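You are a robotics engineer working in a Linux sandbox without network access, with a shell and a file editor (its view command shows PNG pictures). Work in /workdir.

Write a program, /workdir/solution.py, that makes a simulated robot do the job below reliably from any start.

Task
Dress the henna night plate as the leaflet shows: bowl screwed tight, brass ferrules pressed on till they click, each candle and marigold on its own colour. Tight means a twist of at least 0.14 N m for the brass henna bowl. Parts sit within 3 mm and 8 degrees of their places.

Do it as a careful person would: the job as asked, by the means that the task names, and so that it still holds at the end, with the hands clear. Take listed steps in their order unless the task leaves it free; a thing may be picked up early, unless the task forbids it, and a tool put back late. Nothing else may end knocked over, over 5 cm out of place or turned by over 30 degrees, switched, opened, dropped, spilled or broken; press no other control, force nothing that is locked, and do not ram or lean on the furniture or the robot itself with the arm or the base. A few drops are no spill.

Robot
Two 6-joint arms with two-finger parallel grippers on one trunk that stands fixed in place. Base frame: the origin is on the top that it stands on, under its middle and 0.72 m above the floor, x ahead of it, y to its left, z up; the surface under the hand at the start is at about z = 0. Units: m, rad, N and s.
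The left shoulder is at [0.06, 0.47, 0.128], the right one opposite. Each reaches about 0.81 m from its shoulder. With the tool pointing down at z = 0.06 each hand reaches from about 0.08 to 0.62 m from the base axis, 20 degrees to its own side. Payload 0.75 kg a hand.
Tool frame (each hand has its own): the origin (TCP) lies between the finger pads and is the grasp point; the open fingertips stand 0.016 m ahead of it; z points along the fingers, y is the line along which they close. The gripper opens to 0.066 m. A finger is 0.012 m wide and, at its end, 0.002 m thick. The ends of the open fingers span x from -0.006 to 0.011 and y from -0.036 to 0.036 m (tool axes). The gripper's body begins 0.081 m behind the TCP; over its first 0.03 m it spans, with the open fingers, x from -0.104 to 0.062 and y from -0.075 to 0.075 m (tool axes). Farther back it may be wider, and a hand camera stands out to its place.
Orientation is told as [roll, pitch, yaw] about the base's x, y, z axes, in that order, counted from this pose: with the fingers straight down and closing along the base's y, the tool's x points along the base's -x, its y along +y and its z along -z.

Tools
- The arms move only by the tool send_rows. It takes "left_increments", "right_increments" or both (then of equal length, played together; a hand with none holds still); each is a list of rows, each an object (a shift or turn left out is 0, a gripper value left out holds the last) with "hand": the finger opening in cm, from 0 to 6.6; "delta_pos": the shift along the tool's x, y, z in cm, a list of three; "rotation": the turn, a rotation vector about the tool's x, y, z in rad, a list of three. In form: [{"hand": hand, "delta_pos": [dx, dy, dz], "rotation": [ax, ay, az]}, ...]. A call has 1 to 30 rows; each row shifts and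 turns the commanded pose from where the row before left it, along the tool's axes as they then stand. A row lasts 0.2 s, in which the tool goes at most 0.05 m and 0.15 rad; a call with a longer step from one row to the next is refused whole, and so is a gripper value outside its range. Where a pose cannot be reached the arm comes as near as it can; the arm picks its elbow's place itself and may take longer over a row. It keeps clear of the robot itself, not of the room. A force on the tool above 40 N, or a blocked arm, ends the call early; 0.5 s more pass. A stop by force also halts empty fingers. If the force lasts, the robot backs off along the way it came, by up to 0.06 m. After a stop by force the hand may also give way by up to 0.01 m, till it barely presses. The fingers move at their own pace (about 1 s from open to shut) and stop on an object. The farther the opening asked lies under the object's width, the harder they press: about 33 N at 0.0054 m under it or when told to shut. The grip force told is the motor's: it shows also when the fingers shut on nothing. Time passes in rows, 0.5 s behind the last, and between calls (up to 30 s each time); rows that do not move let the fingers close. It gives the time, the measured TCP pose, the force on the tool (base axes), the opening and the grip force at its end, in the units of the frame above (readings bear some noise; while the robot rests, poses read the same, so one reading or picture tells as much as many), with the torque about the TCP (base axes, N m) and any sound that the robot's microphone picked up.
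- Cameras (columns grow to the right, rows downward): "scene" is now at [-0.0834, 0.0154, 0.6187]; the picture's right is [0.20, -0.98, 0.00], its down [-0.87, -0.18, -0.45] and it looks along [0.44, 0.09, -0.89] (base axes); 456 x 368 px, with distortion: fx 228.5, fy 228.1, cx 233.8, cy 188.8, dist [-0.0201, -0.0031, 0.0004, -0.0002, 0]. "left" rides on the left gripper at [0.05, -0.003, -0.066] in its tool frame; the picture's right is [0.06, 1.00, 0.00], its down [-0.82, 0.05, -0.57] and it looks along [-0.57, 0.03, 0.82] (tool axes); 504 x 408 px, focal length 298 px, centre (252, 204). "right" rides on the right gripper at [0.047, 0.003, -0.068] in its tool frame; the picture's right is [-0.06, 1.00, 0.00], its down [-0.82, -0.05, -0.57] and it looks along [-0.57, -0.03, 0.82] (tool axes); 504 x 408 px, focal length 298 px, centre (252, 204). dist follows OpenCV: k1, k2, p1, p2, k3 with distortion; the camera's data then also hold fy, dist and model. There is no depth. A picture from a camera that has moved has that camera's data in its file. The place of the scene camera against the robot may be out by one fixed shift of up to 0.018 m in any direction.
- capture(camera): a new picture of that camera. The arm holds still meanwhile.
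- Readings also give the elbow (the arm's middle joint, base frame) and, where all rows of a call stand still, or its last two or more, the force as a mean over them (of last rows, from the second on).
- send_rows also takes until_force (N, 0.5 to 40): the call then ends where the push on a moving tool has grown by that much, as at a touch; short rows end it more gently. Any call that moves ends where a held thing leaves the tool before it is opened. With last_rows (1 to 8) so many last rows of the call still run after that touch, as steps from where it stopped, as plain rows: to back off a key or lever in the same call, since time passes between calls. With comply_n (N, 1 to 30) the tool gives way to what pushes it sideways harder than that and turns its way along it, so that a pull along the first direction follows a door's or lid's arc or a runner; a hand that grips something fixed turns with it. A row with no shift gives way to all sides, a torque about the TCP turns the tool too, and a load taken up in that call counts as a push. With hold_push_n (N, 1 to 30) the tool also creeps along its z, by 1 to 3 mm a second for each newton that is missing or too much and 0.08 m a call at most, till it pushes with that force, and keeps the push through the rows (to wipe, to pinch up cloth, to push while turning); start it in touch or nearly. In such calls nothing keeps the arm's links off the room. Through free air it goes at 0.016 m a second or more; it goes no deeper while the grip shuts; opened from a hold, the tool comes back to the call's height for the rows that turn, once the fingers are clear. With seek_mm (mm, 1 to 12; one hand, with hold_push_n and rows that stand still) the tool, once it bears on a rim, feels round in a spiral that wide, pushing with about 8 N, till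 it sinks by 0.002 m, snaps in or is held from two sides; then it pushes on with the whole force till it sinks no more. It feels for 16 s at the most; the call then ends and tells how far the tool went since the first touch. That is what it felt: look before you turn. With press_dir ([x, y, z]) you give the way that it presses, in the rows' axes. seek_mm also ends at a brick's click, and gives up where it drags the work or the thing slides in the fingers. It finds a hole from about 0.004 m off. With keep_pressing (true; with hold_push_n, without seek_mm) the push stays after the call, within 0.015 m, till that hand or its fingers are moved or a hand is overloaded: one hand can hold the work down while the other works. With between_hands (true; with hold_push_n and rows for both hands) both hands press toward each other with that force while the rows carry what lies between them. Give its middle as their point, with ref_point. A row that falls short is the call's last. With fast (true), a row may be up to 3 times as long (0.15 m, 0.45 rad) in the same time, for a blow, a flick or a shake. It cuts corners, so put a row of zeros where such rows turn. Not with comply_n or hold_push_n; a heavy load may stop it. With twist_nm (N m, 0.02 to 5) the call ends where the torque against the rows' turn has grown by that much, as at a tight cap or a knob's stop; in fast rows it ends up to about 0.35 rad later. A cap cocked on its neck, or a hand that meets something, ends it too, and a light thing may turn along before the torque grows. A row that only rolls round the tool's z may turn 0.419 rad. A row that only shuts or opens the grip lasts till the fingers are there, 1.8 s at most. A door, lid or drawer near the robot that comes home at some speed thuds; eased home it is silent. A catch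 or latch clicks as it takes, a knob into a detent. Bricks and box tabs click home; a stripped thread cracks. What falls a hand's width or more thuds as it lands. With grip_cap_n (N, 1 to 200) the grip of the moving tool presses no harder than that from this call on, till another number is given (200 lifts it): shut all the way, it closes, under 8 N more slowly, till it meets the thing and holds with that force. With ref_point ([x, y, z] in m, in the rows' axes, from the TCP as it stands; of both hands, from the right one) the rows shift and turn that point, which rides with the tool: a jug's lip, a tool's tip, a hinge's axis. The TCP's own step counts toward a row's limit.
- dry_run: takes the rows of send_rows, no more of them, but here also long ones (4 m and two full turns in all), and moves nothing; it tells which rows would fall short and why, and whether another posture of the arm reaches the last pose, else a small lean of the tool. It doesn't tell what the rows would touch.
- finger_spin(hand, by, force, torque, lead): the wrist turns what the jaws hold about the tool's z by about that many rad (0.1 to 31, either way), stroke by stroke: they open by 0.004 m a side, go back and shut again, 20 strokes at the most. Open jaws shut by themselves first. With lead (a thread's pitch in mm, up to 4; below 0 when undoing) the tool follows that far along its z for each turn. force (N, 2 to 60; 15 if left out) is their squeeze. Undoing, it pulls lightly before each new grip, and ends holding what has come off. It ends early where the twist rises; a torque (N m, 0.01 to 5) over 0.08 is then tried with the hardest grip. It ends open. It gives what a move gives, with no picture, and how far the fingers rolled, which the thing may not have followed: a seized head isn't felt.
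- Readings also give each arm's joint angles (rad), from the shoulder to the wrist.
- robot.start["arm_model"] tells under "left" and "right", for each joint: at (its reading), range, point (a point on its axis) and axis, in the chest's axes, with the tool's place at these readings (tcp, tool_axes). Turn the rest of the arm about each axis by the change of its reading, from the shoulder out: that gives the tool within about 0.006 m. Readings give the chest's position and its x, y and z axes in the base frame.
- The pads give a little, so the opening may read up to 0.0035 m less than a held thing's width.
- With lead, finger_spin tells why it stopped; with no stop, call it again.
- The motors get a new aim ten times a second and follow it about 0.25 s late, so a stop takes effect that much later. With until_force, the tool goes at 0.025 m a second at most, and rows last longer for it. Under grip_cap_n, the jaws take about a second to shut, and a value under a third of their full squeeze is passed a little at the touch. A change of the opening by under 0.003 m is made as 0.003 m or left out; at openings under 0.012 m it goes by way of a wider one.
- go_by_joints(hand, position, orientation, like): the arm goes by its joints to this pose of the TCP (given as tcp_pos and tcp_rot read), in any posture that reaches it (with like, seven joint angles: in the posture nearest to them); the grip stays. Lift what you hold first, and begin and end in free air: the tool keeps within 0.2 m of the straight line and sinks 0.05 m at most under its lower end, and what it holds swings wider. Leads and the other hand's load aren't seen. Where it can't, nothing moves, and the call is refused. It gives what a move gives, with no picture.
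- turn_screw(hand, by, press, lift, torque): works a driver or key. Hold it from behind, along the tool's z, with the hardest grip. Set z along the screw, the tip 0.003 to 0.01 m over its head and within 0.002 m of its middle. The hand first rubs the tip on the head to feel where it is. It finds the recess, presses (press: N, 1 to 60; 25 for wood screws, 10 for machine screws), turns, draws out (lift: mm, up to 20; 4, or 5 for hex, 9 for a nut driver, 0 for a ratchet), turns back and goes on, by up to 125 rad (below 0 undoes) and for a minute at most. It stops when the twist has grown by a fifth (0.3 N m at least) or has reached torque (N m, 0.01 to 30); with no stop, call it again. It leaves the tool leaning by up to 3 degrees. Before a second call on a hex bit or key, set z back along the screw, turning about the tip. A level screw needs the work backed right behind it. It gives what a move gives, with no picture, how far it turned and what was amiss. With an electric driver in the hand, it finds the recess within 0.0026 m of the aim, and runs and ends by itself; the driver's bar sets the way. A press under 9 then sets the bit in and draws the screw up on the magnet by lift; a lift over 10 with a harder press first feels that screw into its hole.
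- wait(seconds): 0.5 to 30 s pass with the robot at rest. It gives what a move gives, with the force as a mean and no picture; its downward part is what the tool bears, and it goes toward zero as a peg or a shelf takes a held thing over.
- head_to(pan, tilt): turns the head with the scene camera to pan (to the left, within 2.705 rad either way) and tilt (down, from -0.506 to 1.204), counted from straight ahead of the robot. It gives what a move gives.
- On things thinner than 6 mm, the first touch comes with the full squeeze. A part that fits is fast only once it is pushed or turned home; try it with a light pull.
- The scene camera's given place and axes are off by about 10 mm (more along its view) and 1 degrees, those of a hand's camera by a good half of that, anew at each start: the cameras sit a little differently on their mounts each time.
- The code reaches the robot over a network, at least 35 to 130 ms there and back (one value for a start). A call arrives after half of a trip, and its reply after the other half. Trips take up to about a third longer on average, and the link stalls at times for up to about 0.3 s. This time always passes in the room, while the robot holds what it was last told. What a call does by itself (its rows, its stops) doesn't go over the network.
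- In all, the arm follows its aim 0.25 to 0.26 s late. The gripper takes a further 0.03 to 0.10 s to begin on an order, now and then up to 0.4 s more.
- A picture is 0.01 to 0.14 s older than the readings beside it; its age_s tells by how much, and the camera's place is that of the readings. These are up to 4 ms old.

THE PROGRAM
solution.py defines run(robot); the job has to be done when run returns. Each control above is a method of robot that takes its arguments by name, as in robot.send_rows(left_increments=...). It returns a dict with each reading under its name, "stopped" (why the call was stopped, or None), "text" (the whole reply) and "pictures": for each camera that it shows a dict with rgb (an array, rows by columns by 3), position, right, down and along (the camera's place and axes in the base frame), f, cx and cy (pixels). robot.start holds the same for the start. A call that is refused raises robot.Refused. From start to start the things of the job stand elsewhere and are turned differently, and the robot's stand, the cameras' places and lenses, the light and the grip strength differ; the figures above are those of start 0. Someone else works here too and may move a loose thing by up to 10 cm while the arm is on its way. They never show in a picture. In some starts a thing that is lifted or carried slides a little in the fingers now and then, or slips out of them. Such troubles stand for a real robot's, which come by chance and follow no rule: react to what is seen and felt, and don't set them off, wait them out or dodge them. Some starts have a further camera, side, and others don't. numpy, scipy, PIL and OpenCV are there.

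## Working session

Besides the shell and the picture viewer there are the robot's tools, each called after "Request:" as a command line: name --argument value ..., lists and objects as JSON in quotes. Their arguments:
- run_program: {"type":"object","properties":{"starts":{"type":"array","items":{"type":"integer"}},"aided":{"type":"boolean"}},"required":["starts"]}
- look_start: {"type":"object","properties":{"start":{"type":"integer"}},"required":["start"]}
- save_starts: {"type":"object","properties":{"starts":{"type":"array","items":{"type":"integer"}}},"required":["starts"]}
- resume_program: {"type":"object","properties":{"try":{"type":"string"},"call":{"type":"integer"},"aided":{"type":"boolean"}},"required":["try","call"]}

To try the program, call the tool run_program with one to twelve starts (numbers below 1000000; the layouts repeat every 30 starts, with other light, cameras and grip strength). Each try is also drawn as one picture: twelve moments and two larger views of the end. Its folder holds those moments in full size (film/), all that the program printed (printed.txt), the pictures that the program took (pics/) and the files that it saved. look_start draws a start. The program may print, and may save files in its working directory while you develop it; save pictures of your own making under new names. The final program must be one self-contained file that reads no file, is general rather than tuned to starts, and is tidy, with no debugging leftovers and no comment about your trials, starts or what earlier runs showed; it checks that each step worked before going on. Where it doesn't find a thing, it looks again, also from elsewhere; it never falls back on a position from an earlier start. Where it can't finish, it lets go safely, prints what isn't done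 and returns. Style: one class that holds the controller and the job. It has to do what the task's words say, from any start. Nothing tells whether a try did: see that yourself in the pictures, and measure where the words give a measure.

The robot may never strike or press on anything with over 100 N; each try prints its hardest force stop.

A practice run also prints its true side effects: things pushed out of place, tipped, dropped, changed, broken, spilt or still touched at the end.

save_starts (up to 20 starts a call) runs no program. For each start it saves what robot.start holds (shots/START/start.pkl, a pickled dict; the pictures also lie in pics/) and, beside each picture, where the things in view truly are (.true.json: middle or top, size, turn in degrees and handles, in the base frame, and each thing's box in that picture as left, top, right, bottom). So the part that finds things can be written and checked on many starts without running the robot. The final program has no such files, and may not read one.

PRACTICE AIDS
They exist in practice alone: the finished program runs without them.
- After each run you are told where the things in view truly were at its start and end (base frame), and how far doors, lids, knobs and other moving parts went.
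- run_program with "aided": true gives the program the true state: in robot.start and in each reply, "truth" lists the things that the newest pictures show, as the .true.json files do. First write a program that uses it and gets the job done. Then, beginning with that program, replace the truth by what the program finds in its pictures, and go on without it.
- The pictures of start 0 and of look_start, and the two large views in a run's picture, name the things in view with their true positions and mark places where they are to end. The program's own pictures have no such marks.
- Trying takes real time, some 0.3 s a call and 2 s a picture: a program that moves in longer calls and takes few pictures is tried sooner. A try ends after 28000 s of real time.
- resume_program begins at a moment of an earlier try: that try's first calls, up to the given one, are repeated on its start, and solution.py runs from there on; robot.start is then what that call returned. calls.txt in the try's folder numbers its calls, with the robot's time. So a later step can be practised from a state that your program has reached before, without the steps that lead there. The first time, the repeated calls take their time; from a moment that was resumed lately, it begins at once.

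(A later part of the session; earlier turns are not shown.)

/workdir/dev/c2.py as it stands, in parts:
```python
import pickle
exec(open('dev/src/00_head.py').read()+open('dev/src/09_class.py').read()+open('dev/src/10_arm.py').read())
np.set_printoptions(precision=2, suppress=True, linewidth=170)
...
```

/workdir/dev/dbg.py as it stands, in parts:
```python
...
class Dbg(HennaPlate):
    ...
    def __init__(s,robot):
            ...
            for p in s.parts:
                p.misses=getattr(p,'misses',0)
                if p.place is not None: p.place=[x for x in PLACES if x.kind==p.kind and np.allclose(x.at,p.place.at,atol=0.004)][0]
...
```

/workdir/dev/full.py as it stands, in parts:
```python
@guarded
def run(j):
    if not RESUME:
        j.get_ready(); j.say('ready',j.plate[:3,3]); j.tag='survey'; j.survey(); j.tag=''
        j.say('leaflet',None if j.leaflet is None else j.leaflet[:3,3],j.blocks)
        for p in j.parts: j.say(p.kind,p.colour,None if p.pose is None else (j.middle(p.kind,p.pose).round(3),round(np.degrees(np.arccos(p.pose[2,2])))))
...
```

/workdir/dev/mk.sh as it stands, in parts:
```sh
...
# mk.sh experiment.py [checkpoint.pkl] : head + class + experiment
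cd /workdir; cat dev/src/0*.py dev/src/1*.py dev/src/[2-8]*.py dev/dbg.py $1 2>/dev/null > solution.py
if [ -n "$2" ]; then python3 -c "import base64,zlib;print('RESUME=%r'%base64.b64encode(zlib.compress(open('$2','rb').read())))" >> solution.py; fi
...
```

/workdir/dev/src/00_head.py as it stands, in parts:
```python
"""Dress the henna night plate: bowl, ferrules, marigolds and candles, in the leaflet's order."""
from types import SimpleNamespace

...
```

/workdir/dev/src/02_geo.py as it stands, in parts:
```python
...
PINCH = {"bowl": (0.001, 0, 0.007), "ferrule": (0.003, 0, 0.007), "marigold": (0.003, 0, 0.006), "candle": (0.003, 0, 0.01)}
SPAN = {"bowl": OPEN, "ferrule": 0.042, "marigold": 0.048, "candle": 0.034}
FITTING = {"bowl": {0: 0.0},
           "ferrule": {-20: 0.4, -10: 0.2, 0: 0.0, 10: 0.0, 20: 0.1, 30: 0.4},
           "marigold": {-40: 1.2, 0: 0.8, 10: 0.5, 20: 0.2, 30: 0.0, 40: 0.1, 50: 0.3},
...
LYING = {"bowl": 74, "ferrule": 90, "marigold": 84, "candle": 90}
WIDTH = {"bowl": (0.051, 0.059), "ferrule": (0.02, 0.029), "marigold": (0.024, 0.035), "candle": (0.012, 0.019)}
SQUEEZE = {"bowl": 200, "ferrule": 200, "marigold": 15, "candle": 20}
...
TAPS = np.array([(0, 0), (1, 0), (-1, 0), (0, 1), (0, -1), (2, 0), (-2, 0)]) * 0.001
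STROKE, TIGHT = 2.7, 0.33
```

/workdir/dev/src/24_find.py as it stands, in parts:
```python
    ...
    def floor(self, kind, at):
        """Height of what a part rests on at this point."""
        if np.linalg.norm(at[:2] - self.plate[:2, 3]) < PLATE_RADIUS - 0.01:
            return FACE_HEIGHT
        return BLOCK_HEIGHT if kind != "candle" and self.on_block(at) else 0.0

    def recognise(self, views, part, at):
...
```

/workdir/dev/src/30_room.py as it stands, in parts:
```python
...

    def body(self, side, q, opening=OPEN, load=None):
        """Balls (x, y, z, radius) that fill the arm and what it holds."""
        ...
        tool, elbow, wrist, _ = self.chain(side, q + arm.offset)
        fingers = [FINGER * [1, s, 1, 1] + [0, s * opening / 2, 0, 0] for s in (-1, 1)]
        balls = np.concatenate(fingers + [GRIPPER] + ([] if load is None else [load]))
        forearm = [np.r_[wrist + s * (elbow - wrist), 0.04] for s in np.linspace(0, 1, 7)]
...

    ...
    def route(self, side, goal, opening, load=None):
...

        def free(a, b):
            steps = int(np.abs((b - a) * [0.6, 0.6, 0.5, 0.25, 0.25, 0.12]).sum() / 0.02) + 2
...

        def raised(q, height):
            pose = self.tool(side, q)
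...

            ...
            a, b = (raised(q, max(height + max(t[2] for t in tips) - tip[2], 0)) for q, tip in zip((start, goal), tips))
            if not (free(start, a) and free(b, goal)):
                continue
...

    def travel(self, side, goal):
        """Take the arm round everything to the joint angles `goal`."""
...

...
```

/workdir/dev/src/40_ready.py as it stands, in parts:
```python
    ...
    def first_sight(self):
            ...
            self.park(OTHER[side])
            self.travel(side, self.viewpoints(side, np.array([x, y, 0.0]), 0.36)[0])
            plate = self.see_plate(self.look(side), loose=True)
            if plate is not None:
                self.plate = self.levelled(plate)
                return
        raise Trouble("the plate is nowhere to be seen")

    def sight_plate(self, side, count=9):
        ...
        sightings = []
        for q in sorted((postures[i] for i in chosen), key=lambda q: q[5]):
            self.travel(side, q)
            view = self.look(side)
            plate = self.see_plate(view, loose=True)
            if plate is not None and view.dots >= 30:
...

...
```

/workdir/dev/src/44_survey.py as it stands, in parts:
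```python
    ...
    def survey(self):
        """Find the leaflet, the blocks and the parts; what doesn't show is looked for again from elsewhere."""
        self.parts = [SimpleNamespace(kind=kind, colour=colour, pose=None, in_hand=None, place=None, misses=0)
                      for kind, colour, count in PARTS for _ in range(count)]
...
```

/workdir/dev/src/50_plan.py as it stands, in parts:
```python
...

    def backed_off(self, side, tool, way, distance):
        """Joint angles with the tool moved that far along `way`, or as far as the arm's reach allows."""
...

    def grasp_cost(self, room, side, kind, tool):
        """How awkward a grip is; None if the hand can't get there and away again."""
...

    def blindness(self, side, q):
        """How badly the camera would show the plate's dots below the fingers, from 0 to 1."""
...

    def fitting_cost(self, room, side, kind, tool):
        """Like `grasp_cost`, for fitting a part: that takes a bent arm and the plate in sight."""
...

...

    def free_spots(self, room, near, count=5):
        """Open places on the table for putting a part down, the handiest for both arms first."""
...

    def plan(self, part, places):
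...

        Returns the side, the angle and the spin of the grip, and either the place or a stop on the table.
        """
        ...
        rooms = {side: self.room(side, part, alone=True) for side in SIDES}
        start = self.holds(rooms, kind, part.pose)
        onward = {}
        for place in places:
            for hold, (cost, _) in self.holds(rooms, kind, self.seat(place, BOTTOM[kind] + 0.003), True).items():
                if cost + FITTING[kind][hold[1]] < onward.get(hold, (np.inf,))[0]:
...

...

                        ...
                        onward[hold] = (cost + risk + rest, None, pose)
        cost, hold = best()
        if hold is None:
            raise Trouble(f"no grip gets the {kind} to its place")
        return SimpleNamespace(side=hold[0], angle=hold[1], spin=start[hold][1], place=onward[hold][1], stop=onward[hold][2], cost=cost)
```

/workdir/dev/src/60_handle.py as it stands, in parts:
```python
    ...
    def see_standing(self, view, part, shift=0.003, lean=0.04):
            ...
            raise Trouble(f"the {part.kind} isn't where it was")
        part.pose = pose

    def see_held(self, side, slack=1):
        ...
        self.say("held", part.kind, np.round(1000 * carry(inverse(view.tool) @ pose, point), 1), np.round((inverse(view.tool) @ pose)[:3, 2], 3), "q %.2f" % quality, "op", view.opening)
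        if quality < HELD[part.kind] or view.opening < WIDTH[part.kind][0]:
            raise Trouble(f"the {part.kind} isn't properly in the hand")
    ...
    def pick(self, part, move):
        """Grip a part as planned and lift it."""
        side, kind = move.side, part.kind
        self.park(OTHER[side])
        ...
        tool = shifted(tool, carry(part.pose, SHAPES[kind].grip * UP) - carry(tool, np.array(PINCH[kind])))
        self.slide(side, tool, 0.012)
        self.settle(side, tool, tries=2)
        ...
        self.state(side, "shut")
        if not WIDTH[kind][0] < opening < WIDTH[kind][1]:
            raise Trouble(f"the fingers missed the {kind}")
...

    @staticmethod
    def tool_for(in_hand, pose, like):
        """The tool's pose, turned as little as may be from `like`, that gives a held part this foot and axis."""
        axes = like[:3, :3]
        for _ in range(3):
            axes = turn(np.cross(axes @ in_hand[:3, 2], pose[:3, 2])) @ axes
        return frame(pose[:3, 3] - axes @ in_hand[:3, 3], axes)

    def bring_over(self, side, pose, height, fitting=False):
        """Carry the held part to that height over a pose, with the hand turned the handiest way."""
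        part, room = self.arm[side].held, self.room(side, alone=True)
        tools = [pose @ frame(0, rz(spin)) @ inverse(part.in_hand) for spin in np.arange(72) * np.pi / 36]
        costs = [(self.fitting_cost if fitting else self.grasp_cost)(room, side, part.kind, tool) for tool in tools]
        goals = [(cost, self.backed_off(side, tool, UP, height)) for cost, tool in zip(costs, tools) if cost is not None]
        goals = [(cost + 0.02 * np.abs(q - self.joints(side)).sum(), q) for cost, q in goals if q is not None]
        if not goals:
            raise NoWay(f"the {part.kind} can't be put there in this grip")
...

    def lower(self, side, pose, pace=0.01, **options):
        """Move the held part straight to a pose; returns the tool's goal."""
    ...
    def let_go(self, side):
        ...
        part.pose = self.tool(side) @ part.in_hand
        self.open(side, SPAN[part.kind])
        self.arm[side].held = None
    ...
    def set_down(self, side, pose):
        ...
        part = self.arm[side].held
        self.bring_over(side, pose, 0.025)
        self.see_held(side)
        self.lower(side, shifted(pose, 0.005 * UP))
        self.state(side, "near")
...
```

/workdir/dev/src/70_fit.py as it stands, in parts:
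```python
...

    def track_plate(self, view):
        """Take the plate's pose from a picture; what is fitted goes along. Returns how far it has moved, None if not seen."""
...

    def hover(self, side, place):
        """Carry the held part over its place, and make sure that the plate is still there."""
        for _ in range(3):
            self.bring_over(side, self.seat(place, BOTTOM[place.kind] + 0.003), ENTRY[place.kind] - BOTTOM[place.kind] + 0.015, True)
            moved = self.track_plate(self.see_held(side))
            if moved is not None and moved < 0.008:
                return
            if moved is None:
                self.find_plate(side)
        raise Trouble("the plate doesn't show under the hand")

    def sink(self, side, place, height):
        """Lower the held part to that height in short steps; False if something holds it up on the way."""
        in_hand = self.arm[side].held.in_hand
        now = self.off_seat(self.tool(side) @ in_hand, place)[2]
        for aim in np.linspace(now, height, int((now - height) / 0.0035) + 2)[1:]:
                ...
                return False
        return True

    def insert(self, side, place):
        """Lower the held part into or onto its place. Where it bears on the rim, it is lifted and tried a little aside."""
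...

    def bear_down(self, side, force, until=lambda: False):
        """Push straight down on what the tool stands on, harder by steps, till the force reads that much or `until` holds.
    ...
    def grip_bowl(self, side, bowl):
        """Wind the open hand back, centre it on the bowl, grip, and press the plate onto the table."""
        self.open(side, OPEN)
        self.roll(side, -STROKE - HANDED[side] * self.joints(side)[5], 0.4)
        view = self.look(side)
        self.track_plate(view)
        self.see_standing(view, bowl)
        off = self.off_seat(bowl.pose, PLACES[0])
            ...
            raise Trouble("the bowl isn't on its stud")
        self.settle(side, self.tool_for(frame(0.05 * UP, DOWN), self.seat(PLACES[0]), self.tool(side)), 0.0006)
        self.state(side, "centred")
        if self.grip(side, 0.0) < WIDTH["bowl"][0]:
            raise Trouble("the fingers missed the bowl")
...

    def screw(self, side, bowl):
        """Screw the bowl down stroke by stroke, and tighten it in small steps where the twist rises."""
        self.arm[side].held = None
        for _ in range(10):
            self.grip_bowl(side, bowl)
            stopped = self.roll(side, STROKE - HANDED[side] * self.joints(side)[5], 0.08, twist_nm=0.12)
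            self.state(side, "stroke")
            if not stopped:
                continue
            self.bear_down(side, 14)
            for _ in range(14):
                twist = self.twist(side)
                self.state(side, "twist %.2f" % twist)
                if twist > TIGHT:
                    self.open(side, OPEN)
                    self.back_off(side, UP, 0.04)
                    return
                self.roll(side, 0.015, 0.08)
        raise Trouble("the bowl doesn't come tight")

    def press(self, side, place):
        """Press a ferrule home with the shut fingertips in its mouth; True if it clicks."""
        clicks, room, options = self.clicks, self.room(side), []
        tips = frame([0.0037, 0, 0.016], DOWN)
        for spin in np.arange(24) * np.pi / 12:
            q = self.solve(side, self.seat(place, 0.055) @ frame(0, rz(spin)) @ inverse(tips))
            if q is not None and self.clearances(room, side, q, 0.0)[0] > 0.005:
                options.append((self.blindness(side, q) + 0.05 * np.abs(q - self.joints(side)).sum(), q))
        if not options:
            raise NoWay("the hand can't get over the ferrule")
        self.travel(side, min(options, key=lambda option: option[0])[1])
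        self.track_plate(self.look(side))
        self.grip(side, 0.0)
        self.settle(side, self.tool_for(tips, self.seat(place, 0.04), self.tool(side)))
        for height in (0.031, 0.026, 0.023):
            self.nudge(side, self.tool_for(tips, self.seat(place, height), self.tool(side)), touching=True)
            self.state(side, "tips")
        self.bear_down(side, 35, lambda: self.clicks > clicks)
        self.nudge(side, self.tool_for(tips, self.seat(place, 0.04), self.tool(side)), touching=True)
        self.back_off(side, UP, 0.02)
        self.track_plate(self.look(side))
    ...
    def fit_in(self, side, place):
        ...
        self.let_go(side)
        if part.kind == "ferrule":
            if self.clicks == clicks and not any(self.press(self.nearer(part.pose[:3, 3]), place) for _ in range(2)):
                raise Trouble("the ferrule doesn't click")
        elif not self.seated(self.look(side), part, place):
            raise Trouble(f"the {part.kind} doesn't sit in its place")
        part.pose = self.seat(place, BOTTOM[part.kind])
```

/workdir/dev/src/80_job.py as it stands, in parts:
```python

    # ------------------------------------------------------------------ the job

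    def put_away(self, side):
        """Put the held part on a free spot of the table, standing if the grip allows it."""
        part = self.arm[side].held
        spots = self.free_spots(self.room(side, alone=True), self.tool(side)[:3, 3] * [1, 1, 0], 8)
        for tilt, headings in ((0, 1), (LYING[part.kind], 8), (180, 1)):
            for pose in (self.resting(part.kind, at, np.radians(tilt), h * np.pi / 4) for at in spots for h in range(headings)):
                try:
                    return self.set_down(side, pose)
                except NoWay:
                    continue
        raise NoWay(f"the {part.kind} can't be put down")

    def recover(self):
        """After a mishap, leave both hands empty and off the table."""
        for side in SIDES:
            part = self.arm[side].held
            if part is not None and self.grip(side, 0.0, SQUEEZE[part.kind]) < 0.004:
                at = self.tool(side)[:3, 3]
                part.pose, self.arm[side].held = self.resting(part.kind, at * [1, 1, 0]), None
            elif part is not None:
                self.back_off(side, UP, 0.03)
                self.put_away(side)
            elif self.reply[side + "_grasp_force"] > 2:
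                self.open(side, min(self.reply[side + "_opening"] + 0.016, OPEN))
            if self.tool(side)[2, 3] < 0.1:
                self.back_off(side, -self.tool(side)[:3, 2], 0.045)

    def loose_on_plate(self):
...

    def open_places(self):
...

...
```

View /workdir/dev/a.png

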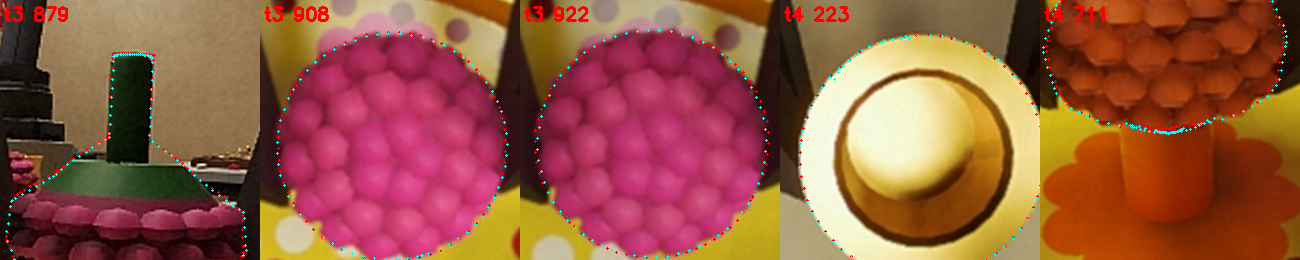

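```bash
cd /workdir && for s in 0 2 3 4; do grep -E " bowl \[|stroke|twist" runs/027_start$s/dbg.txt | grep -v "standing\|held\|TEXT" | sed 's/  */ /g' | awk '/ bowl /{printf "%s%s%s%s | ",$4,$5,$6,$7; next} /stroke/{for(i=1;i<=NF;i++) if($i=="roll") printf "s%s ",$(i+1); next} {printf "t%s ",$4}'; echo; done; grep -h "seated" runs/027_start[34]/dbg.txt | cut -c1-120 | sed 's/  */ /g' | head -20; grep -h "tips" runs/027_start4/dbg.txt | head -6 | cut -c1-100
```

```text
[-0.60.4.] | s-2.69 [-0.7-0.3.1]yaw | s-2.70 [-0.7-0.12.4]yaw | s-2.70 [-0.7-0.1.5]yaw | s-0.15 t0.01 t0.01 t0.21 t0.20 t0.22 t0.25 t0.24 t0.27 t0.26 t0.25 t0.26 t0.24 t0.20 t0.26 [-0.8-0.11.] | s2.68 t0.02 t0.19 t0.19 t0.37 
[-1.9-1.5.2]yaw | s-2.69 [-2.-1.94.8]yaw | s-2.69 [-1.9-2.44.] | s-2.70 [-1.9-2.43.2]yaw | s0.02 t0.01 t0.13 t0.28 t0.38 
[1.52.66.] | s-2.70 [-0.10.83.2]yaw | s-2.69 [-0.1.2.5]yaw | s-2.69 [-0.10.81.5]yaw | s-0.02 t0.02 t0.23 t0.28 t0.39 
[-0.11.85.] | s-2.69 [-0.70.13.1]yaw | s-2.69 [-0.80.2.3]yaw | s-2.69 [-0.60.11.3]yaw | s-0.01 t0.06 t0.19 t0.32 t0.40 
#791 t1243 seated marigold [-0.2 0. 0.1] [ 0.4 -0.5] ([0.157, 0.029, 0.024], 89.0, 0)
#823 t1289 seated marigold [ 0.1 -0.6 1.1] [-0. 0.2] ([0.331, 0.01, 0.024], -156.0, 0)
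#849 t1325 seated marigold [ 0.1 3. -1.2] [-0.8 -2.7] ([0.254, 0.106, 0.024], -156.0, 0)
#935 t1473 seated marigold [-0.1 0. 1.2] [-0.3 -0.2] ([0.235, -0.068, 0.024], 143.0, 0)
#1053 t1605 seated candle [-1.2 -1.3 -0.4] [-1.2 -1.2] ([0.298, -0.048, 0.021], 0.0, 0)
#1084 t1642 seated candle [ 0.9 -0.1 0. ] [ 0.7 -0.7] ([0.177, -0.035, 0.021], -102.0, 0)
#1138 t1707 seated candle [-1. 1.2 -0.2] [-0.7 0.2] ([0.312, 0.072, 0.021], 53.0, 0)
#1172 t1758 seated candle [ 0.5 -1.4 0.9] [-0. 0.2] ([0.191, 0.086, 0.058], -103.0, 0)
#621 t933 seated marigold [-0.4 -0.5 0.6] [-0.1 -0. ] ([0.188, 0.024, 0.024], 131.0, 0)
#655 t977 seated marigold [ 0. -0. 0.4] [-0.4 0. ] ([0.364, 0.031, 0.024], -67.0, 0)
#684 t1011 seated marigold [-0.7 -0.5 0.6] [0. 0.2] ([0.273, 0.115, 0.024], 56.0, 0)
#714 t1053 seated marigold [ 0.7 -0.3 0.1] [-0.4 0.1] ([0.28, -0.06, 0.024], 52.0, 0)
#748 t1098 seated candle [-0.8 0.1 0. ] [-0.6 0.1] ([0.218, -0.035, 0.021], 129.0, 0)
#811 t1191 seated candle [-1.4 0.2 0.1] [-0.3 0.6] ([0.339, -0.031, 0.021], -159.0, 0)
#844 t1231 seated candle [0.2 0.7 0.4] [-0.1 -1. ] ([0.213, 0.086, 0.021], 73.0, 0)
#879 t1277 seated candle [ 2. 0.6 -0.9] [ 0.8 -1.4] ([0.335, 0.091, 0.021], -113.0, 0)
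#281 t443 tips l [216.3  87.5  50.7] roll 1.46 F [0.3, -1.5, 3.0] M [0.22, 0.05, -0.04] op 0.0 22.2 
#282 t444 tips l [217.1  88.3  45.6] roll 1.46 F [-0.1, 1.0, 4.5] M [0.27, 0.14, 0.02] op 0.0 21.3 
#283 t444 tips l [217.9  87.2  44.6] roll 1.46 F [-1.6, -0.3, 7.4] M [0.2, 0.11, 0.02] op 0.0 21.6 
#396 t614 tips l [332.7  92.2  51.8] roll -2.44 F [0.9, -0.4, 3.3] M [0.24, 0.07, -0.01] op 0.0 22.8
#397 t614 tips l [332.   91.7  46.6] roll -2.44 F [0.1, -1.1, 3.9] M [0.21, 0.1, -0.01] op 0.0 22.6 
#398 t615 tips l [332.   91.4  44.9] roll -2.44 F [0.0, -1.0, 7.1] M [0.25, 0.14, 0.01] op 0.0 22.8 
```

```bash
cd /workdir && python3 - <<'EOF'
def sub(p,a,b,cnt=1):
    s=open(p).read(); assert a in s,(p,a); open(p,'w').write(s.replace(a,b,cnt))
def between(p,a,b,new):
    s=open(p).read(); i=s.index(a); k=s.index(b,i) if b else len(s); open(p,'w').write(s[:i]+new+s[k:])
sub('dev/src/00_head.py','from types import','from contextlib import suppress\nfrom types import')
g='dev/src/02_geo.py'
sub(g,'WIDTH = {"bowl": (0.051, 0.059), "ferrule": (0.02, 0.029), "marigold": (0.024, 0.035), "candle": (0.012, 0.019)}','WIDTH = {"bowl": 0.051, "ferrule": 0.02, "marigold": 0.024, "candle": 0.012}')
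sub(g,'"candle": 0.034}\nFITTING','"candle": 0.034}\nENDWISE_SPAN = 0.05\nFITTING')
between(g,'TAPS =',None,'STROKE, TIGHT, FIRM = 2.7, 0.33, 0.21\nPATIENCE = 7\n')
r='dev/src/30_room.py'
sub(r,'''        fingers = [FINGER * [1, s, 1, 1] + [0, s * opening / 2, 0, 0] for s in (-1, 1)]
        balls = np.concatenate(fingers + [GRIPPER] + ([] if load is None else [load]))''','''        balls = np.concatenate([self.fingers(opening), GRIPPER] + ([] if load is None else [load]))''')
sub(r,'''    def body(self''','''    @staticmethod
    def fingers(opening):
        return np.concatenate([FINGER * [1, s, 1, 1] + [0, s * opening / 2, 0, 0] for s in (-1, 1)])

    def body(self''')
between(r,'        def free(a, b):','        def raised','''        def free(a, b, care=1.0):
            steps = int(self.apart(a, b) / 0.02 / care) + 2
            for s in sorted(np.linspace(0, 1, steps + 1)[1:], key=lambda s: abs(s - 0.5)):
                q = a + s * (b - a)
                tip = self.tool(side, q)[:3, 3]
                need = [end + care * np.array([0.15, 0.3]) * np.linalg.norm(tip - at) for end, at in zip(ends, tips)]
                if np.any(self.clearances(room, side, q, opening, load) < np.min(need + [care * np.array([0.02, 0.055])], 0)):
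                    return False
            return True

''')
between(r,'            if not (free(start, a)','    def travel','''            if free(start, a) and free(b, goal) and free(a, b):
                return [start, a, b, goal]
        corners = self.detour(side, start, goal, free) or self.detour(side, start, goal, lambda a, b: free(a, b, 0.5))
        if corners is None:
            raise NoWay("no free way for the arm")
        return corners

    @staticmethod
    def apart(a, b):
        """Roughly how far the hand goes between two postures."""
        return np.abs(b - a) @ [0.6, 0.6, 0.5, 0.25, 0.25, 0.12]

    def detour(self, side, start, goal, free):
        """Grow ways from both ends by random free steps till two meet, then cut corners; None if none do."""
        low, high = np.maximum(np.minimum(start, goal) - 0.5, JOINT_LOW), np.minimum(np.maximum(start, goal) + 0.5, JOINT_HIGH)
        flattest = max(self.tool(side, q)[2, 2] for q in (start, goal)) + 0.2
        trees = [[start]], [[goal]]
        for i in range(1500):
            aim = self.random.uniform(low, high)
            way = min(trees[i % 2], key=lambda way: self.apart(way[-1], aim))
            q = way[-1] + (aim - way[-1]) * min(self.random.uniform(0.04, 0.3) / self.apart(way[-1], aim), 1)
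            if self.tool(side, q)[2, 2] > flattest or not free(way[-1], q):
                continue
            trees[i % 2].append(way + [q])
            rest = min(trees[1 - i % 2], key=lambda way: self.apart(way[-1], q))
            if free(q, rest[-1]):
                whole = (way + [q] + rest[::-1])[::1 - 2 * (i % 2)]
                corners = [0]
                while corners[-1] < len(whole) - 1:
                    at = corners[-1]
                    corners.append(next(k for k in range(len(whole) - 1, at, -1) if k == at + 1 or free(whole[at], whole[k])))
                return [whole[k] for k in corners]
        return None

''')
p='dev/src/50_plan.py'
between(p,'    @staticmethod\n    def grasp(','    def backed_off','''    @staticmethod
    def grasp(kind, pose, spin, angle, endwise=False):
        """The tool's pose for a grip on the part, `spin` round its axis and leaning by `angle` degrees against it."""
        axis = pose[:3, 2]
        upright = abs(axis[2]) > 0.995
        own = (np.eye(3) if axis[2] > 0 else DOWN) if upright else rz(np.arctan2(axis[1], axis[0])) @ ry(np.arccos(axis[2]))
        axes = own @ tool_axes(spin, np.radians(angle)) @ rz(endwise * np.pi / 2)
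        return frame(pose[:3, 3] + SHAPES[kind].grip * axis - axes @ PINCH[kind], axes)

    def shallower(self, tool, span, floor):
        """The grip, drawn back a little if the fingertips would touch the floor."""
        fingers = self.fingers(span)
        lacking = floor + 0.0015 - (carry(tool, fingers[:, :3])[:, 2] - fingers[:, 3]).min()
        return shifted(tool, -np.clip(lacking / max(-tool[2, 2], 0.1), 0, 0.005) * tool[:3, 2])

''')
between(p,'    def grasp_cost','    def blindness','''    def grasp_cost(self, room, side, tool, span):
        """How awkward a grip is; None if the hand can't get there and away again."""
        lean, cant = np.arccos(np.clip(-tool[2, 2], -1, 1)), abs(tool[2, 1])
        q = self.solve(side, tool) if lean < 1.1 and cant < 0.55 else None
        if q is None or abs(q[5]) > 2.8:
            return None
        back, above = self.backed_off(side, tool, -tool[:3, 2], 0.045), self.backed_off(side, tool, UP, 0.04)
        if back is None or above is None or max(np.abs(x - q).max() for x in (back, above)) > 0.6:
            return None
        gap, height = self.clearances(room, side, q, span)
        if gap < 0.001 or height < 0.001:
            return None
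        gap = min(gap, *(self.clearances(room, side, x, span)[0] for x in (back, above)))
        if gap < 0.001:
            return None
        return (0.25 * lean**2 + 8 * max(lean - 0.96, 0) + 2 * cant + 6 * max(cant - 0.4, 0) + 0.6 * max(1 - gap / 0.015, 0) ** 2
                + 1.5 * max(0.85 - q[2], 0) + max(0.55 - q[4], 0) + 0.01 * q[5] ** 2 + 0.03 * q[3] ** 2)

''')
between(p,'    def fitting_cost','    def free_spots','''    def fitting_cost(self, room, side, tool, span):
        """Like `grasp_cost`, for fitting a part: that takes a bent arm and, if it may be, the plate in sight."""
        cost = self.grasp_cost(room, side, tool, span)
        q = None if cost is None else self.solve(side, shifted(tool, 0.02 * UP))
        return None if q is None else cost + 3 * self.blindness(side, q) ** 2 + 3 * max(1.0 - q[2], 0)

    def holds(self, rooms, kind, pose, purpose="relay"):
        """For each (side, angle, endwise) that can take, relay or fit the part at this pose: the least cost and its tool pose."""
        angles, cost_of = (FITTING[kind], self.fitting_cost) if purpose == "fit" else (ANGLES, self.grasp_cost)
        lying, found = abs(pose[2, 2]) < 0.995, {}
        grips = [(angle, False) for angle in angles] + [(-90, True), (90, True)] * (lying and kind == "ferrule")
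        spins = (np.add.outer([0, np.pi], [0, -0.18, 0.18, -0.36, 0.36, -0.54, 0.54]).ravel() if lying
                 else np.arange(24) * np.pi / 12)
        for side in (side for side in SIDES if np.linalg.norm((pose[:3, 3] - SHOULDER[side])[:2]) < 0.78):
            for angle, endwise in grips:
                span = ENDWISE_SPAN if endwise else SPAN[kind]
                for spin in spins:
                    tool, best = self.grasp(kind, pose, spin, angle, endwise), found.get((side, angle, endwise), (np.inf,))[0]
                    if 2 * abs(tool[2, 1]) >= best:
                        continue
                    if purpose == "take":
                        tool = self.shallower(tool, span, self.lowest(kind, pose))
                    cost = cost_of(rooms[side], side, tool, span)
                    if cost is not None and cost + 0.3 * endwise < best:
                        found[side, angle, endwise] = (cost + 0.3 * endwise, tool)
        return found

''')
sub(p,"Returns the side, the angle and the spin of the grip, and either","Returns the side, the tool's pose and the fingers' span for the grip, and either")
sub(p,"start = self.holds(rooms, kind, part.pose)","start = self.holds(rooms, kind, part.pose, \"take\")")
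sub(p,"BOTTOM[kind] + 0.003), True)","BOTTOM[kind] + 0.003), \"fit\")")
between(p,"        return SimpleNamespace(side=hold[0]",None,'''        self.say("plan", kind, part.colour, hold, round(cost, 2), None if onward[hold][2] is None else (onward[hold][2][:3, 3], onward[hold][2][:3, 2]))
        return SimpleNamespace(side=hold[0], tool=start[hold][1], span=ENDWISE_SPAN if hold[2] else SPAN[kind],
                               place=onward[hold][1], stop=onward[hold][2])
''')
sub(p,"        cost, hold = best()\n","        cost, hold = best()\n")
h='dev/src/60_handle.py'
sub(h,'view.opening < WIDTH[part.kind][0]','view.opening < WIDTH[part.kind]')
between(h,'        side, kind = move.side, part.kind','        self.slide(side, tool, 0.012)','''        side, kind, tool = move.side, part.kind, move.tool
        in_hand, part.span = inverse(tool) @ part.pose, move.span
        self.park(OTHER[side])
        self.open(side, part.span)
        self.travel(side, self.backed_off(side, tool, -tool[:3, 2], 0.045))
        self.see_standing(self.look(side), part)
        tool = self.tool_for(in_hand, part.pose, tool)
''')
sub(h,'if not WIDTH[kind][0] < opening < WIDTH[kind][1]:','if not WIDTH[kind] < opening < part.span - 0.007:')
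between(h,'    def bring_over','    def lower','''    def bring_over(self, side, pose, height, cost_of):
        """Carry the held part to that height over a pose, with the hand turned the handiest way."""
        part, room = self.arm[side].held, self.room(side, alone=True)
        tools = [pose @ frame(0, rz(spin)) @ inverse(part.in_hand) for spin in np.arange(72) * np.pi / 36]
        costs = [cost_of(room, side, tool, part.span) for tool in tools]
        goals = [(cost, self.backed_off(side, tool, UP, height)) for cost, tool in zip(costs, tools) if cost is not None]
        goals = [(cost + 0.02 * np.abs(q - self.joints(side)).sum(), q) for cost, q in goals if q is not None]
        if not goals:
            raise NoWay(f"the {part.kind} can't be put there in this grip")
        self.travel(side, min(goals, key=lambda goal: goal[0])[1])

''')
sub(h,'self.open(side, SPAN[part.kind])','self.open(side, part.span)')
between(h,'        self.bring_over(side, pose, 0.025)','        self.lower(side, shifted(pose, 0.005','''        for _ in range(3):
            axis = part.in_hand[:3, 2]
            self.bring_over(side, pose, 0.025, self.grasp_cost)
            with suppress(Trouble):
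                self.see_held(side)
            if self.reply[side + "_opening"] < WIDTH[part.kind]:
                raise Trouble(f"the {part.kind} has left the hand")
            if np.linalg.norm(part.in_hand[:3, 2] - axis) < 0.06:
                break
''')
f='dev/src/70_fit.py'
sub(f,'''    def track_plate''','''    def sits_in(self, pose, place):
        """Whether a part at this pose is upright and down in the place."""
        off = self.off_seat(pose, place)
        return np.hypot(*off[:2]) < 0.005 and off[2] < BOTTOM[place.kind] + 0.004 and pose[2, 2] > 0.985

    def track_plate''')
between(f,'    def hover','    def sink','''    def hover(self, side, place):
        """Carry the held part over its place, and make sure that the plate is still there."""
        part, sighted = self.arm[side].held, False
        for _ in range(5):
            axis, bottom = part.in_hand[:3, 2], BOTTOM[part.kind]
            self.bring_over(side, self.seat(place, bottom + 0.003), ENTRY[part.kind] - bottom + 0.015, self.fitting_cost)
            moved = self.track_plate(self.see_held(side))
            if moved is None and not sighted:
                self.find_plate(side)
                sighted = True
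            elif (moved or 0) < 0.008 and np.linalg.norm(part.in_hand[:3, 2] - axis) < 0.1:
                return
        raise Trouble(f"the {part.kind} doesn't come to rest over its place")

''')
between(f,'    def insert','    def bear_down','''    def seek(self, side):
        """Let the held part feel its way from the rim into its place."""
        self.call("send_rows", **{side + "_increments": [{}] * 3}, hold_push_n=6, seek_mm=4,
                  press_dir=(-self.tool(side)[2, :3]).tolist())
        self.arm[side].command = self.joints(side)

    def insert(self, side, place):
        """Lower the held part into or onto its place. Where it bears on the rim, it feels round or starts again."""
        part, entry, clicks = self.arm[side].held, ENTRY[place.kind], self.clicks
        self.hover(side, place)
        for attempt in range(4):
            for height, within, tries in ((0.007, 0.001, 2), (0.0025, 0.0005, 5)):
                self.settle(side, self.tool_for(part.in_hand, self.seat(place, entry + height), self.tool(side)), within, tries)
                self.rel(side, place, "over")
                if height > 0.005:
                    self.track_plate(self.see_held(side))
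            if not self.sink(side, place, entry - 0.005):
                self.seek(side)
                self.rel(side, place, "seek")
            if self.off_seat(self.tool(side) @ part.in_hand, place)[2] < entry - 0.0015:
                self.sink(side, place, BOTTOM[place.kind] - 0.0005)
            if self.clicks > clicks:
                return
            self.track_plate(self.see_held(side))
            self.rel(side, place, "sunk")
            off = self.off_seat(part.pose, place)
            if off[2] < (entry + BOTTOM[place.kind]) / 2 and np.hypot(*off[:2]) < 0.004:
                return
            self.nudge(side, shifted(self.tool(side), (entry + 0.007 - off[2]) * UP))
        raise Trouble(f"the {place.kind} doesn't go into its place")

    def come_over(self, side, place, point, height, opening):
        """Bring an empty hand, this one if it reaches, upright over a place, with its `point` at that height. Returns which."""
        for side in (side, OTHER[side]):
            room, options = self.room(side, alone=True), []
            for spin in np.arange(24) * np.pi / 12:
                q = self.solve(side, self.seat(place, height) @ frame(0, rz(spin)) @ inverse(point))
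                if q is not None and q[2] > 0.6 and self.clearances(room, side, q, opening)[0] > 0.005:
                    options.append((self.blindness(side, q) + 0.05 * np.abs(q - self.joints(side)).sum(), q))
            if options:
                self.park(OTHER[side])
                self.travel(side, min(options, key=lambda option: option[0])[1])
                return side
        raise NoWay(f"no hand gets over the {place.kind}")

''')
sub(f,'''        self.open(side, OPEN)
        self.roll(side, -STROKE''','''        self.open(side, OPEN)
        self.roll(side, -STROKE''')
sub(f,'self.tool_for(frame(0.05 * UP, DOWN), self.seat(PLACES[0]), self.tool(side)), 0.0006)','self.tool_for(BOWL_IN_HAND, self.seat(PLACES[0]), self.tool(side)), 0.0006)')
sub(f,'WIDTH["bowl"][0]','WIDTH["bowl"]')
sub(g,'STROKE, TIGHT','BOWL_IN_HAND, FINGERTIPS = frame(0.05 * UP, DOWN), frame([0.0037, 0, 0.016], DOWN)\nSTROKE, TIGHT')
between(f,'    def screw',None,'''    def screw(self, side, bowl):
        """Screw the bowl down stroke by stroke, and tighten it in small steps where the twist rises.

        It is also tight where the fingers slip on it at a firm twist in two grips running.
        """
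        side, slipped = self.come_over(side, bowl.place, BOWL_IN_HAND, 0.045, OPEN), False
        self.open(side, OPEN)
        self.see_standing(self.look(side), bowl)
        self.slide(side, self.tool_for(BOWL_IN_HAND, frame(bowl.pose[:3, 3]), self.tool(side)), 0.012)
        for _ in range(10):
            self.grip_bowl(side, bowl)
            stopped = self.roll(side, STROKE - HANDED[side] * self.joints(side)[5], 0.08, twist_nm=0.12)
            self.state(side, "stroke")
            if not stopped:
                continue
            self.bear_down(side, 14)
            twists = [self.twist(side)]
            while twists[-1] < TIGHT and len(twists) < 14:
                self.roll(side, 0.015, 0.08)
                twists.append(self.twist(side))
            self.say("twists", np.round(twists, 2))
            firm = np.median(twists[-7:]) > FIRM
            if twists[-1] >= TIGHT or (firm and slipped):
                self.open(side, OPEN)
                self.back_off(side, UP, 0.04)
                return
            slipped = firm
        raise Trouble("the bowl doesn't come tight")

    def press(self, side, part):
        """Press a ferrule with the shut fingertips in its mouth till it clicks, or bears far more than a click takes."""
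        clicks, place = self.clicks, part.place
        side = self.come_over(side, place, FINGERTIPS, 0.055, 0.0)
        self.track_plate(self.look(side))
        self.grip(side, 0.0)

        def tips_at(height):
            return self.tool_for(FINGERTIPS, self.seat(place, height), self.tool(side))

        for force in (33, 38):
            self.settle(side, tips_at(0.04))
            for height in (0.031, 0.026, 0.023):
                self.nudge(side, tips_at(height), touching=True)
                self.state(side, "tips")
                if self.off_seat(self.tool(side) @ FINGERTIPS, place)[2] > height + 0.006:
                    part.mouth -= 0.8
                    raise Trouble("the fingertips don't go into the ferrule")
            self.bear_down(side, force, lambda: self.clicks > clicks)
            self.nudge(side, tips_at(0.04), touching=True)
            self.back_off(side, UP, 0.02)
            view = self.look(side)
            self.track_plate(view)
            if self.clicks > clicks:
                return
        self.open(side, OPEN)
        if not self.seated(self.look(side), part):
            raise Trouble("the ferrule doesn't click")

    def seated(self, view, part):
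        """Whether the picture shows the part upright and down in its place."""
        self.track_plate(view)
        part.pose = self.seat(part.place, BOTTOM[part.kind])
        with suppress(Trouble):
            self.see_standing(view, part)
            self.say("seated", part.kind, np.round(1000 * (self.off_seat(part.pose, part.place) - BOTTOM[part.kind] * UP), 1), np.round(np.degrees(part.pose[:2, 2]), 1))
            return self.sits_in(part.pose, part.place)
        return False

    def secure(self, side, part, place, clicked=False):
        """Make fast a part that stands in its place."""
        part.place, part.pose = place, self.seat(place, BOTTOM[part.kind])
        if part.kind == "bowl":
            self.screw(side, part)
        elif part.kind == "ferrule" and not clicked:
            self.press(side, part)
        part.pose = self.seat(place, BOTTOM[part.kind])
        self.checkpoint("fitted " + part.kind)

    def fit_in(self, side, place):
        """Fit the held part in its place."""
        part, clicks = self.arm[side].held, self.clicks
        self.insert(side, place)
        self.let_go(side)
        part.place = place
        if part.kind in MOUTH_HEIGHT and not self.seated(self.look(side), part):
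            raise Trouble(f"the {part.kind} doesn't sit in its place")
        self.secure(side, part, place, self.clicks > clicks)
''')
sub(f,'''            view = self.look(side)
            self.track_plate(view)
            if self.clicks''','''            self.track_plate(self.look(side))
            if self.clicks''')
sub(f,'for attempt in range(4):','for _ in range(4):')
d='dev/src/24_find.py'
sub(d,'''        if np.linalg.norm(at[:2] - self.plate[:2, 3]) < PLATE_RADIUS - 0.01:
            return FACE_HEIGHT
''','''        if np.linalg.norm(at[:2] - self.plate[:2, 3]) < PLATE_RADIUS - 0.01:
            placed = any(np.linalg.norm((self.seat(place)[:3, 3] - at)[:2]) < 0.007 for place in PLACES if place.kind == kind)
            return FACE_HEIGHT + placed * BOTTOM[kind]
''')
s='dev/src/44_survey.py'
sub(s,'            part.pose = pose\n','            part.pose, part.mouth = pose, 0.0\n')
sub(s,'pose=None, in_hand=None, place=None, misses=0)','pose=None, place=None, in_hand=None, span=OPEN, mouth=0.0, misses=0)')
l='dev/src/46_locate.py'
between(l,'        part.pose = pose\n        if part.kind == "ferrule"','        return True','''        if part.kind == "ferrule":
            kept = pose[:3, 2] @ part.pose[:3, 2]
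            evidence = sum(self.openness(view, pose) for view in views) + (abs(kept) > 0.9) * kept * part.mouth
            self.say("openness", np.round([self.openness(view, pose) for view in views], 2), round(evidence, 2))
            part.mouth = min(abs(evidence), 1.0)
            if evidence < 0:
                pose = pose @ frame(SHAPES["ferrule"].length * UP, DOWN)
        part.pose = pose
''')
sub('dev/src/40_ready.py','''            self.travel(side, self.viewpoints(side, np.array([x, y, 0.0]), 0.36)[0])
            plate = self.see_plate(self.look(side), loose=True)
            if plate is not None:
                self.plate = self.levelled(plate)
                return
''','''            for view in self.visit(side, self.viewpoints(side, np.array([x, y, 0.0]), 0.36)[:1]):
                plate = self.see_plate(view, loose=True)
                if plate is not None:
                    self.plate = self.levelled(plate)
                    return
''')
sub('dev/src/40_ready.py','''        for q in sorted((postures[i] for i in chosen), key=lambda q: q[5]):
            self.travel(side, q)
            view = self.look(side)
''','''        for view in self.visit(side, sorted((postures[i] for i in chosen), key=lambda q: q[5])):
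''')
open('dev/src/80_job.py','w').write('''
    # ------------------------------------------------------------------ the job

    def put_away(self, side):
        """Put the held part on a free spot of the table, standing if the grip allows it."""
        part = self.arm[side].held
        spots = self.free_spots(self.room(side, alone=True), self.tool(side)[:3, 3] * [1, 1, 0], 8)
        held_at = np.arccos(np.clip((self.tool(side) @ part.in_hand)[2, 2], -1, 1))
        for tilt, headings in ((0, 1), (np.radians(LYING[part.kind]), 8), (held_at, 8)):
            for pose in (self.resting(part.kind, at, tilt, h * np.pi / 4) for at in spots for h in range(headings)):
                with suppress(NoWay):
                    return self.set_down(side, pose)
        raise NoWay(f"the {part.kind} can't be put down")

    def clear_hand(self, side):
        """Leave the hand empty and off the table."""
        part, opening = self.arm[side].held, self.reply[side + "_opening"]
        if part is not None and self.grip(side, 0.0, SQUEEZE[part.kind]) < 0.004:
            part.pose, part.mouth = self.resting(part.kind, self.tool(side)[:3, 3] * [1, 1, 0]), 0.0
            self.arm[side].held = None
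        elif part is not None:
            with suppress(NoWay):
                self.back_off(side, UP, 0.03)
            self.put_away(side)
        elif self.reply[side + "_grasp_force"] > 2 and opening > 0.004:
            self.open(side, min(opening + 0.016, OPEN))
        if self.tool(side)[2, 3] < 0.1:
            self.back_off(side, -self.tool(side)[:3, 2], 0.045)

    def recover(self):
        """After a mishap, clear both hands."""
        for side in SIDES:
            for _ in range(3):
                with suppress(Trouble):
                    self.clear_hand(side)
                    break

    def loose_on_plate(self):
        return [part for part in self.parts if part.place is None and part.pose is not None
                and np.linalg.norm((self.middle(part.kind, part.pose) - self.plate[:3, 3])[:2]) < PLATE_RADIUS]

    def open_places(self):
        return [place for place in PLACES if not any(part.place is place for part in self.parts)]

    def next_part(self):
        """A part that lies in the way on the plate, or else one of those that the leaflet wants next."""
        due = [part for part in self.parts if part.place is None and part.kind == self.open_places()[0].kind]
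        return min(self.loose_on_plate() + due, key=lambda part: (
            part.misses, part.pose is None, not any(part is x for x in self.loose_on_plate()), part is not self.last))

    def advance(self, part):
        """Move a part: to its place, to a better grip, or off the plate."""
        self.locate(part)
        places = [place for place in self.open_places() if (place.kind, place.colour) == (part.kind, part.colour)]
        for place in places:
            if self.sits_in(part.pose, place):
                return self.secure(self.nearer(part.pose[:3, 3]), part, place)
        move = self.plan(part, places)
        self.pick(part, move)
        if move.stop is not None:
            self.set_down(move.side, move.stop)
        elif part.kind != self.open_places()[0].kind:
            self.put_away(move.side)
        else:
            self.fit_in(move.side, move.place)

    def dress(self):
        """Fill the places in the leaflet's order, starting a part afresh after a mishap."""
        for _ in range(80):
            if not self.open_places():
                return
            part = self.last = self.next_part()
            try:
                self.advance(part)
            except Trouble as trouble:
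                print("Trying again:", trouble)
                self.say("TROUBLE", trouble)
                part.place, part.misses = None, part.misses + 1
                self.checkpoint("trouble")
                if part.misses > PATIENCE:
                    raise
                self.recover()
        raise Trouble("the parts don't come to their places")

    def review(self):
        """Look the dressed plate over; marigolds and candles that aren't seen in their places count as loose again."""
        side = self.nearer(self.plate[:3, 3])
        self.park(OTHER[side])
        self.open(side, OPEN)
        doubtful = [part for part in self.parts if part.kind in MOUTH_HEIGHT]
        for q in self.viewpoints(side, self.plate[:3, 3] + 0.03 * UP, 0.27)[:12:3]:
            for view in self.visit(side, [q]) if doubtful else ():
                doubtful = [part for part in doubtful if not self.seated(view, part)]
        for part in doubtful:
            self.say("doubtful", part.kind, part.colour)
            part.place = None

    def work(self):
        """Do the job, clear the hands, and tell what is left undone."""
        try:
            if not self.parts:
                self.get_ready()
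                self.survey()
                self.checkpoint("surveyed")
            self.dress()
            self.review()
            self.dress()
        except Trouble as trouble:
            print("Giving up:", trouble)
        self.recover()
        for side in SIDES:
            with suppress(Trouble):
                self.park(side)
        for place in self.open_places():
            print(f"Not done: a {place.colour} {place.kind} isn't fitted.")
        if not self.open_places():
            print("The plate is dressed.")
''')
open('dev/full.py','w').write('''@guarded
def run(j):
    if RESUME: j.recover()
    j.work(); j.say('END')
''')
sub('dev/dbg.py',"p.misses=getattr(p,'misses',0)","p.misses=getattr(p,'misses',0); p.mouth=getattr(p,'mouth',0.); p.span=getattr(p,'span',SPAN[p.kind])")
EOF
cat > dev/final.sh <<'EOF'
#!/bin/bash
# the tidy program: no debugging lines
cd /workdir; { cat dev/src/0*.py dev/src/1*.py dev/src/[2-8]*.py | grep -vE '^\s*self\.(say|state|rel|checkpoint)\('; printf '\n\ndef run(robot):\n    HennaPlate(robot).work()\n'; } > solution.py
python3 -c "import ast;ast.parse(open('solution.py').read())"; grep -n "self\.say\|self\.state\|self\.rel(\|self\.true\|checkpoint" solution.py; python3 -m pyflakes solution.py 2>/dev/null; wc -l solution.py
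EOF
chmod +x dev/final.sh; dev/final.sh; grep -n "WIDTH\|TAPS\|grasp_cost\|fitting_cost" dev/src/*.py | cut -c1-150
```

```text
1825 solution.py
dev/src/02_geo.py:32:WIDTH = {"bowl": 0.051, "ferrule": 0.02, "marigold": 0.024, "candle": 0.012}
dev/src/50_plan.py:26:    def grasp_cost(self, room, side, tool, span):
dev/src/50_plan.py:50:    def fitting_cost(self, room, side, tool, span):
dev/src/50_plan.py:51:        """Like `grasp_cost`, for fitting a part: that takes a bent arm and, if it may be, the plate in sight."""
dev/src/50_plan.py:52:        cost = self.grasp_cost(room, side, tool, span)
dev/src/50_plan.py:58:        angles, cost_of = (FITTING[kind], self.fitting_cost) if purpose == "fit" else (ANGLES, self.grasp_cost)
dev/src/60_handle.py:41:        if quality < HELD[part.kind] or view.opening < WIDTH[part.kind]:
dev/src/60_handle.py:66:        if not WIDTH[kind] < opening < part.span - 0.007:
dev/src/60_handle.py:112:            self.bring_over(side, pose, 0.025, self.grasp_cost)
dev/src/60_handle.py:115:            if self.reply[side + "_opening"] < WIDTH[part.kind]:
dev/src/70_fit.py:43:            self.bring_over(side, self.seat(place, bottom + 0.003), ENTRY[part.kind] - bottom + 0.015, self.fitting_cost)
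dev/src/70_fit.py:141:        if self.grip(side, 0.0) < WIDTH["bowl"]:
```

```bash
cd /workdir && python3 - <<'EOF'
def sub(p,a,b,cnt=1):
    s=open(p).read(); assert a in s,(p,a); open(p,'w').write(s.replace(a,b,cnt))
sub('dev/src/80_job.py','            part.misses, part.pose is None,','            part.misses // 2, part.pose is None,')
sub('dev/src/80_job.py','''        move = self.plan(part, places)
''','''        strays = [self.middle(other.kind, other.pose) for other in self.loose_on_plate() if other is not part]
        move = self.plan(part, [place for place in places
                                if all(np.linalg.norm((self.seat(place)[:3, 3] - at)[:2]) > 0.045 for at in strays)])
''')
s=open('dev/t8.py').read()
s=s.replace("rng.uniform(0,6.28)),place=None))","np.radians(t['yaw'])+np.pi*rng.integers(2)),place=None))").replace("j=job(n); T={}","j=job(n); T={}; j.say=lambda *a:setattr(j,'said',a)")
s=s[:s.index("    for kind,places in")]+'''    for kind in ('bowl','ferrule','marigold','candle'):
        for part,pl in zip([p for p in j.parts if p.kind==kind],[p for p in PLACES if p.kind==kind]):
            s=''
            for k in range(5):
                try: m=j.plan(part,[pl])
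                except Trouble as e: s+='FAIL'+str(part.pose[:2,3].round(2)); break
                s+='%s%d%s'%(m.side[0],j.said[3][1],'e'*j.said[3][2])+('' if k else '(%.1f)'%j.said[4])
                if m.stop is None: break
                part.pose=m.stop; s+='^' if m.stop[2,2]>0.9 else '_'
            part.pose=j.seat(pl,BOTTOM[kind]); part.place=pl
            if 'FAIL' in s or float(s[s.index('(')+1:s.index(')')])>(3.2 if kind=='ferrule' else 2.2): out.append(kind[0].upper()+':'+s)
    print(n,' '.join(out),'%.0fs'%(time.time()-t0),flush=True)
'''
open('dev/t8.py','w').write(s)
EOF
sed -i 's/tool=j.grasp(part.kind,part.pose,spin,angle); goal/tool=j.grasp(part.kind,part.pose,spin,angle); t0=time.time(); goal/; s/^topview/print(time.time()-t0)\ntopview/' dev/t16.py
python3 dev/t16.py 027_start3/ck755 left 30 5.76 | tail -3; python3 dev/t16.py 027_start0/ck459 left -110 3.14 | tail -3
(OMP_NUM_THREADS=1 python3 dev/t8.py $(seq 0 14) > /tmp/a.txt 2>&1 &  OMP_NUM_THREADS=1 python3 dev/t8.py $(seq 15 29) > /tmp/b.txt 2>&1; wait); cat /tmp/a.txt /tmp/b.txt
```

```text
right [array([ 0.2049, -0.4387,  1.9618,  0.0451,  1.6168,  0.2632]), array([ 0.2048, -0.4443,  1.9649,  0.0426,  1.6262,  0.2625])]
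left [array([ 0.9771, -0.2909,  2.2814,  0.2991,  1.1662, -1.6431]), array([ 1.5972, -0.3428,  2.5134, -0.7231,  0.9294,  1.2375]), array([ 1.7344, -0.3119,  2.5587, -0.6729,  0.8504,  1.6602])]
0.19775128364562988
right [array([ 2.0236,  0.1258,  1.9849, -0.5944,  1.1256,  1.8679]), array([ 2.0606,  0.0691,  2.014 , -0.5251,  1.1079,  1.8289]), array([ 0.2433, -0.4444,  1.9687, -0.043 ,  1.6141,  0.2337])]
left [array([ 0.1996, -0.4431,  1.9641,  0.0609,  1.6355,  0.2269]), array([1.4313, 0.9099, 0.7006, 0.3732, 1.6468, 1.2526])]
0.3378331661224365
Traceback (most recent call last):
  File "/workdir/dev/t8.py", line 33, in <module>
    try: m=j.plan(part,[pl])
           ~~~~~~^^^^^^^^^^^
  File "<string>", line 1351, in plan
  File "<string>", line 1313, in holds
TypeError: can't multiply sequence by non-int of type 'numpy.bool'
Traceback (most recent call last):
  File "/workdir/dev/t8.py", line 33, in <module>
    try: m=j.plan(part,[pl])
           ~~~~~~^^^^^^^^^^^
  File "<string>", line 1351, in plan
  File "<string>", line 1313, in holds
TypeError: can't multiply sequence by non-int of type 'numpy.bool'
```

```bash
cd /workdir && python3 - <<'EOF'
def sub(p,a,b,cnt=1):
    s=open(p).read(); assert a in s,(p,a); open(p,'w').write(s.replace(a,b,cnt))
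sub('dev/src/50_plan.py','''        grips = [(angle, False) for angle in angles] + [(-90, True), (90, True)] * (lying and kind == "ferrule")
''','''        grips = [(angle, False) for angle in angles] + ([(-90, True), (90, True)] if lying and kind == "ferrule" else [])
''')
EOF
(OMP_NUM_THREADS=1 python3 dev/t8.py $(seq 0 14) > /tmp/a.txt 2>&1 &  OMP_NUM_THREADS=1 python3 dev/t8.py $(seq 15 29) > /tmp/b.txt 2>&1; wait); cat /tmp/a.txt /tmp/b.txt
```

```text
0 F:r90e(3.6)_l-40^l20 52s
1  25s
2  44s
3  36s
4  25s
5  39s
6  27s
7 F:r110(3.4)_l-40^r20 34s
8  30s
9  25s
10  24s
11  38s
12  37s
13  37s
14 F:r-90e(3.3)_r-40^r20 M:l-130(2.3)_l50 36s
15  25s
16  30s
17 F:r-110(3.3)_r50^r20 50s
18  22s
19  34s
20  30s
21 M:l140(2.6)_l50 27s
22 M:l-30(2.4)^r30 45s
23  21s
25  32s
26 F:FAIL[ 0.48 -0.3 ] 30s
27  35s
28  34s
29 F:r90e(3.7)_r-40^l20 42s
```

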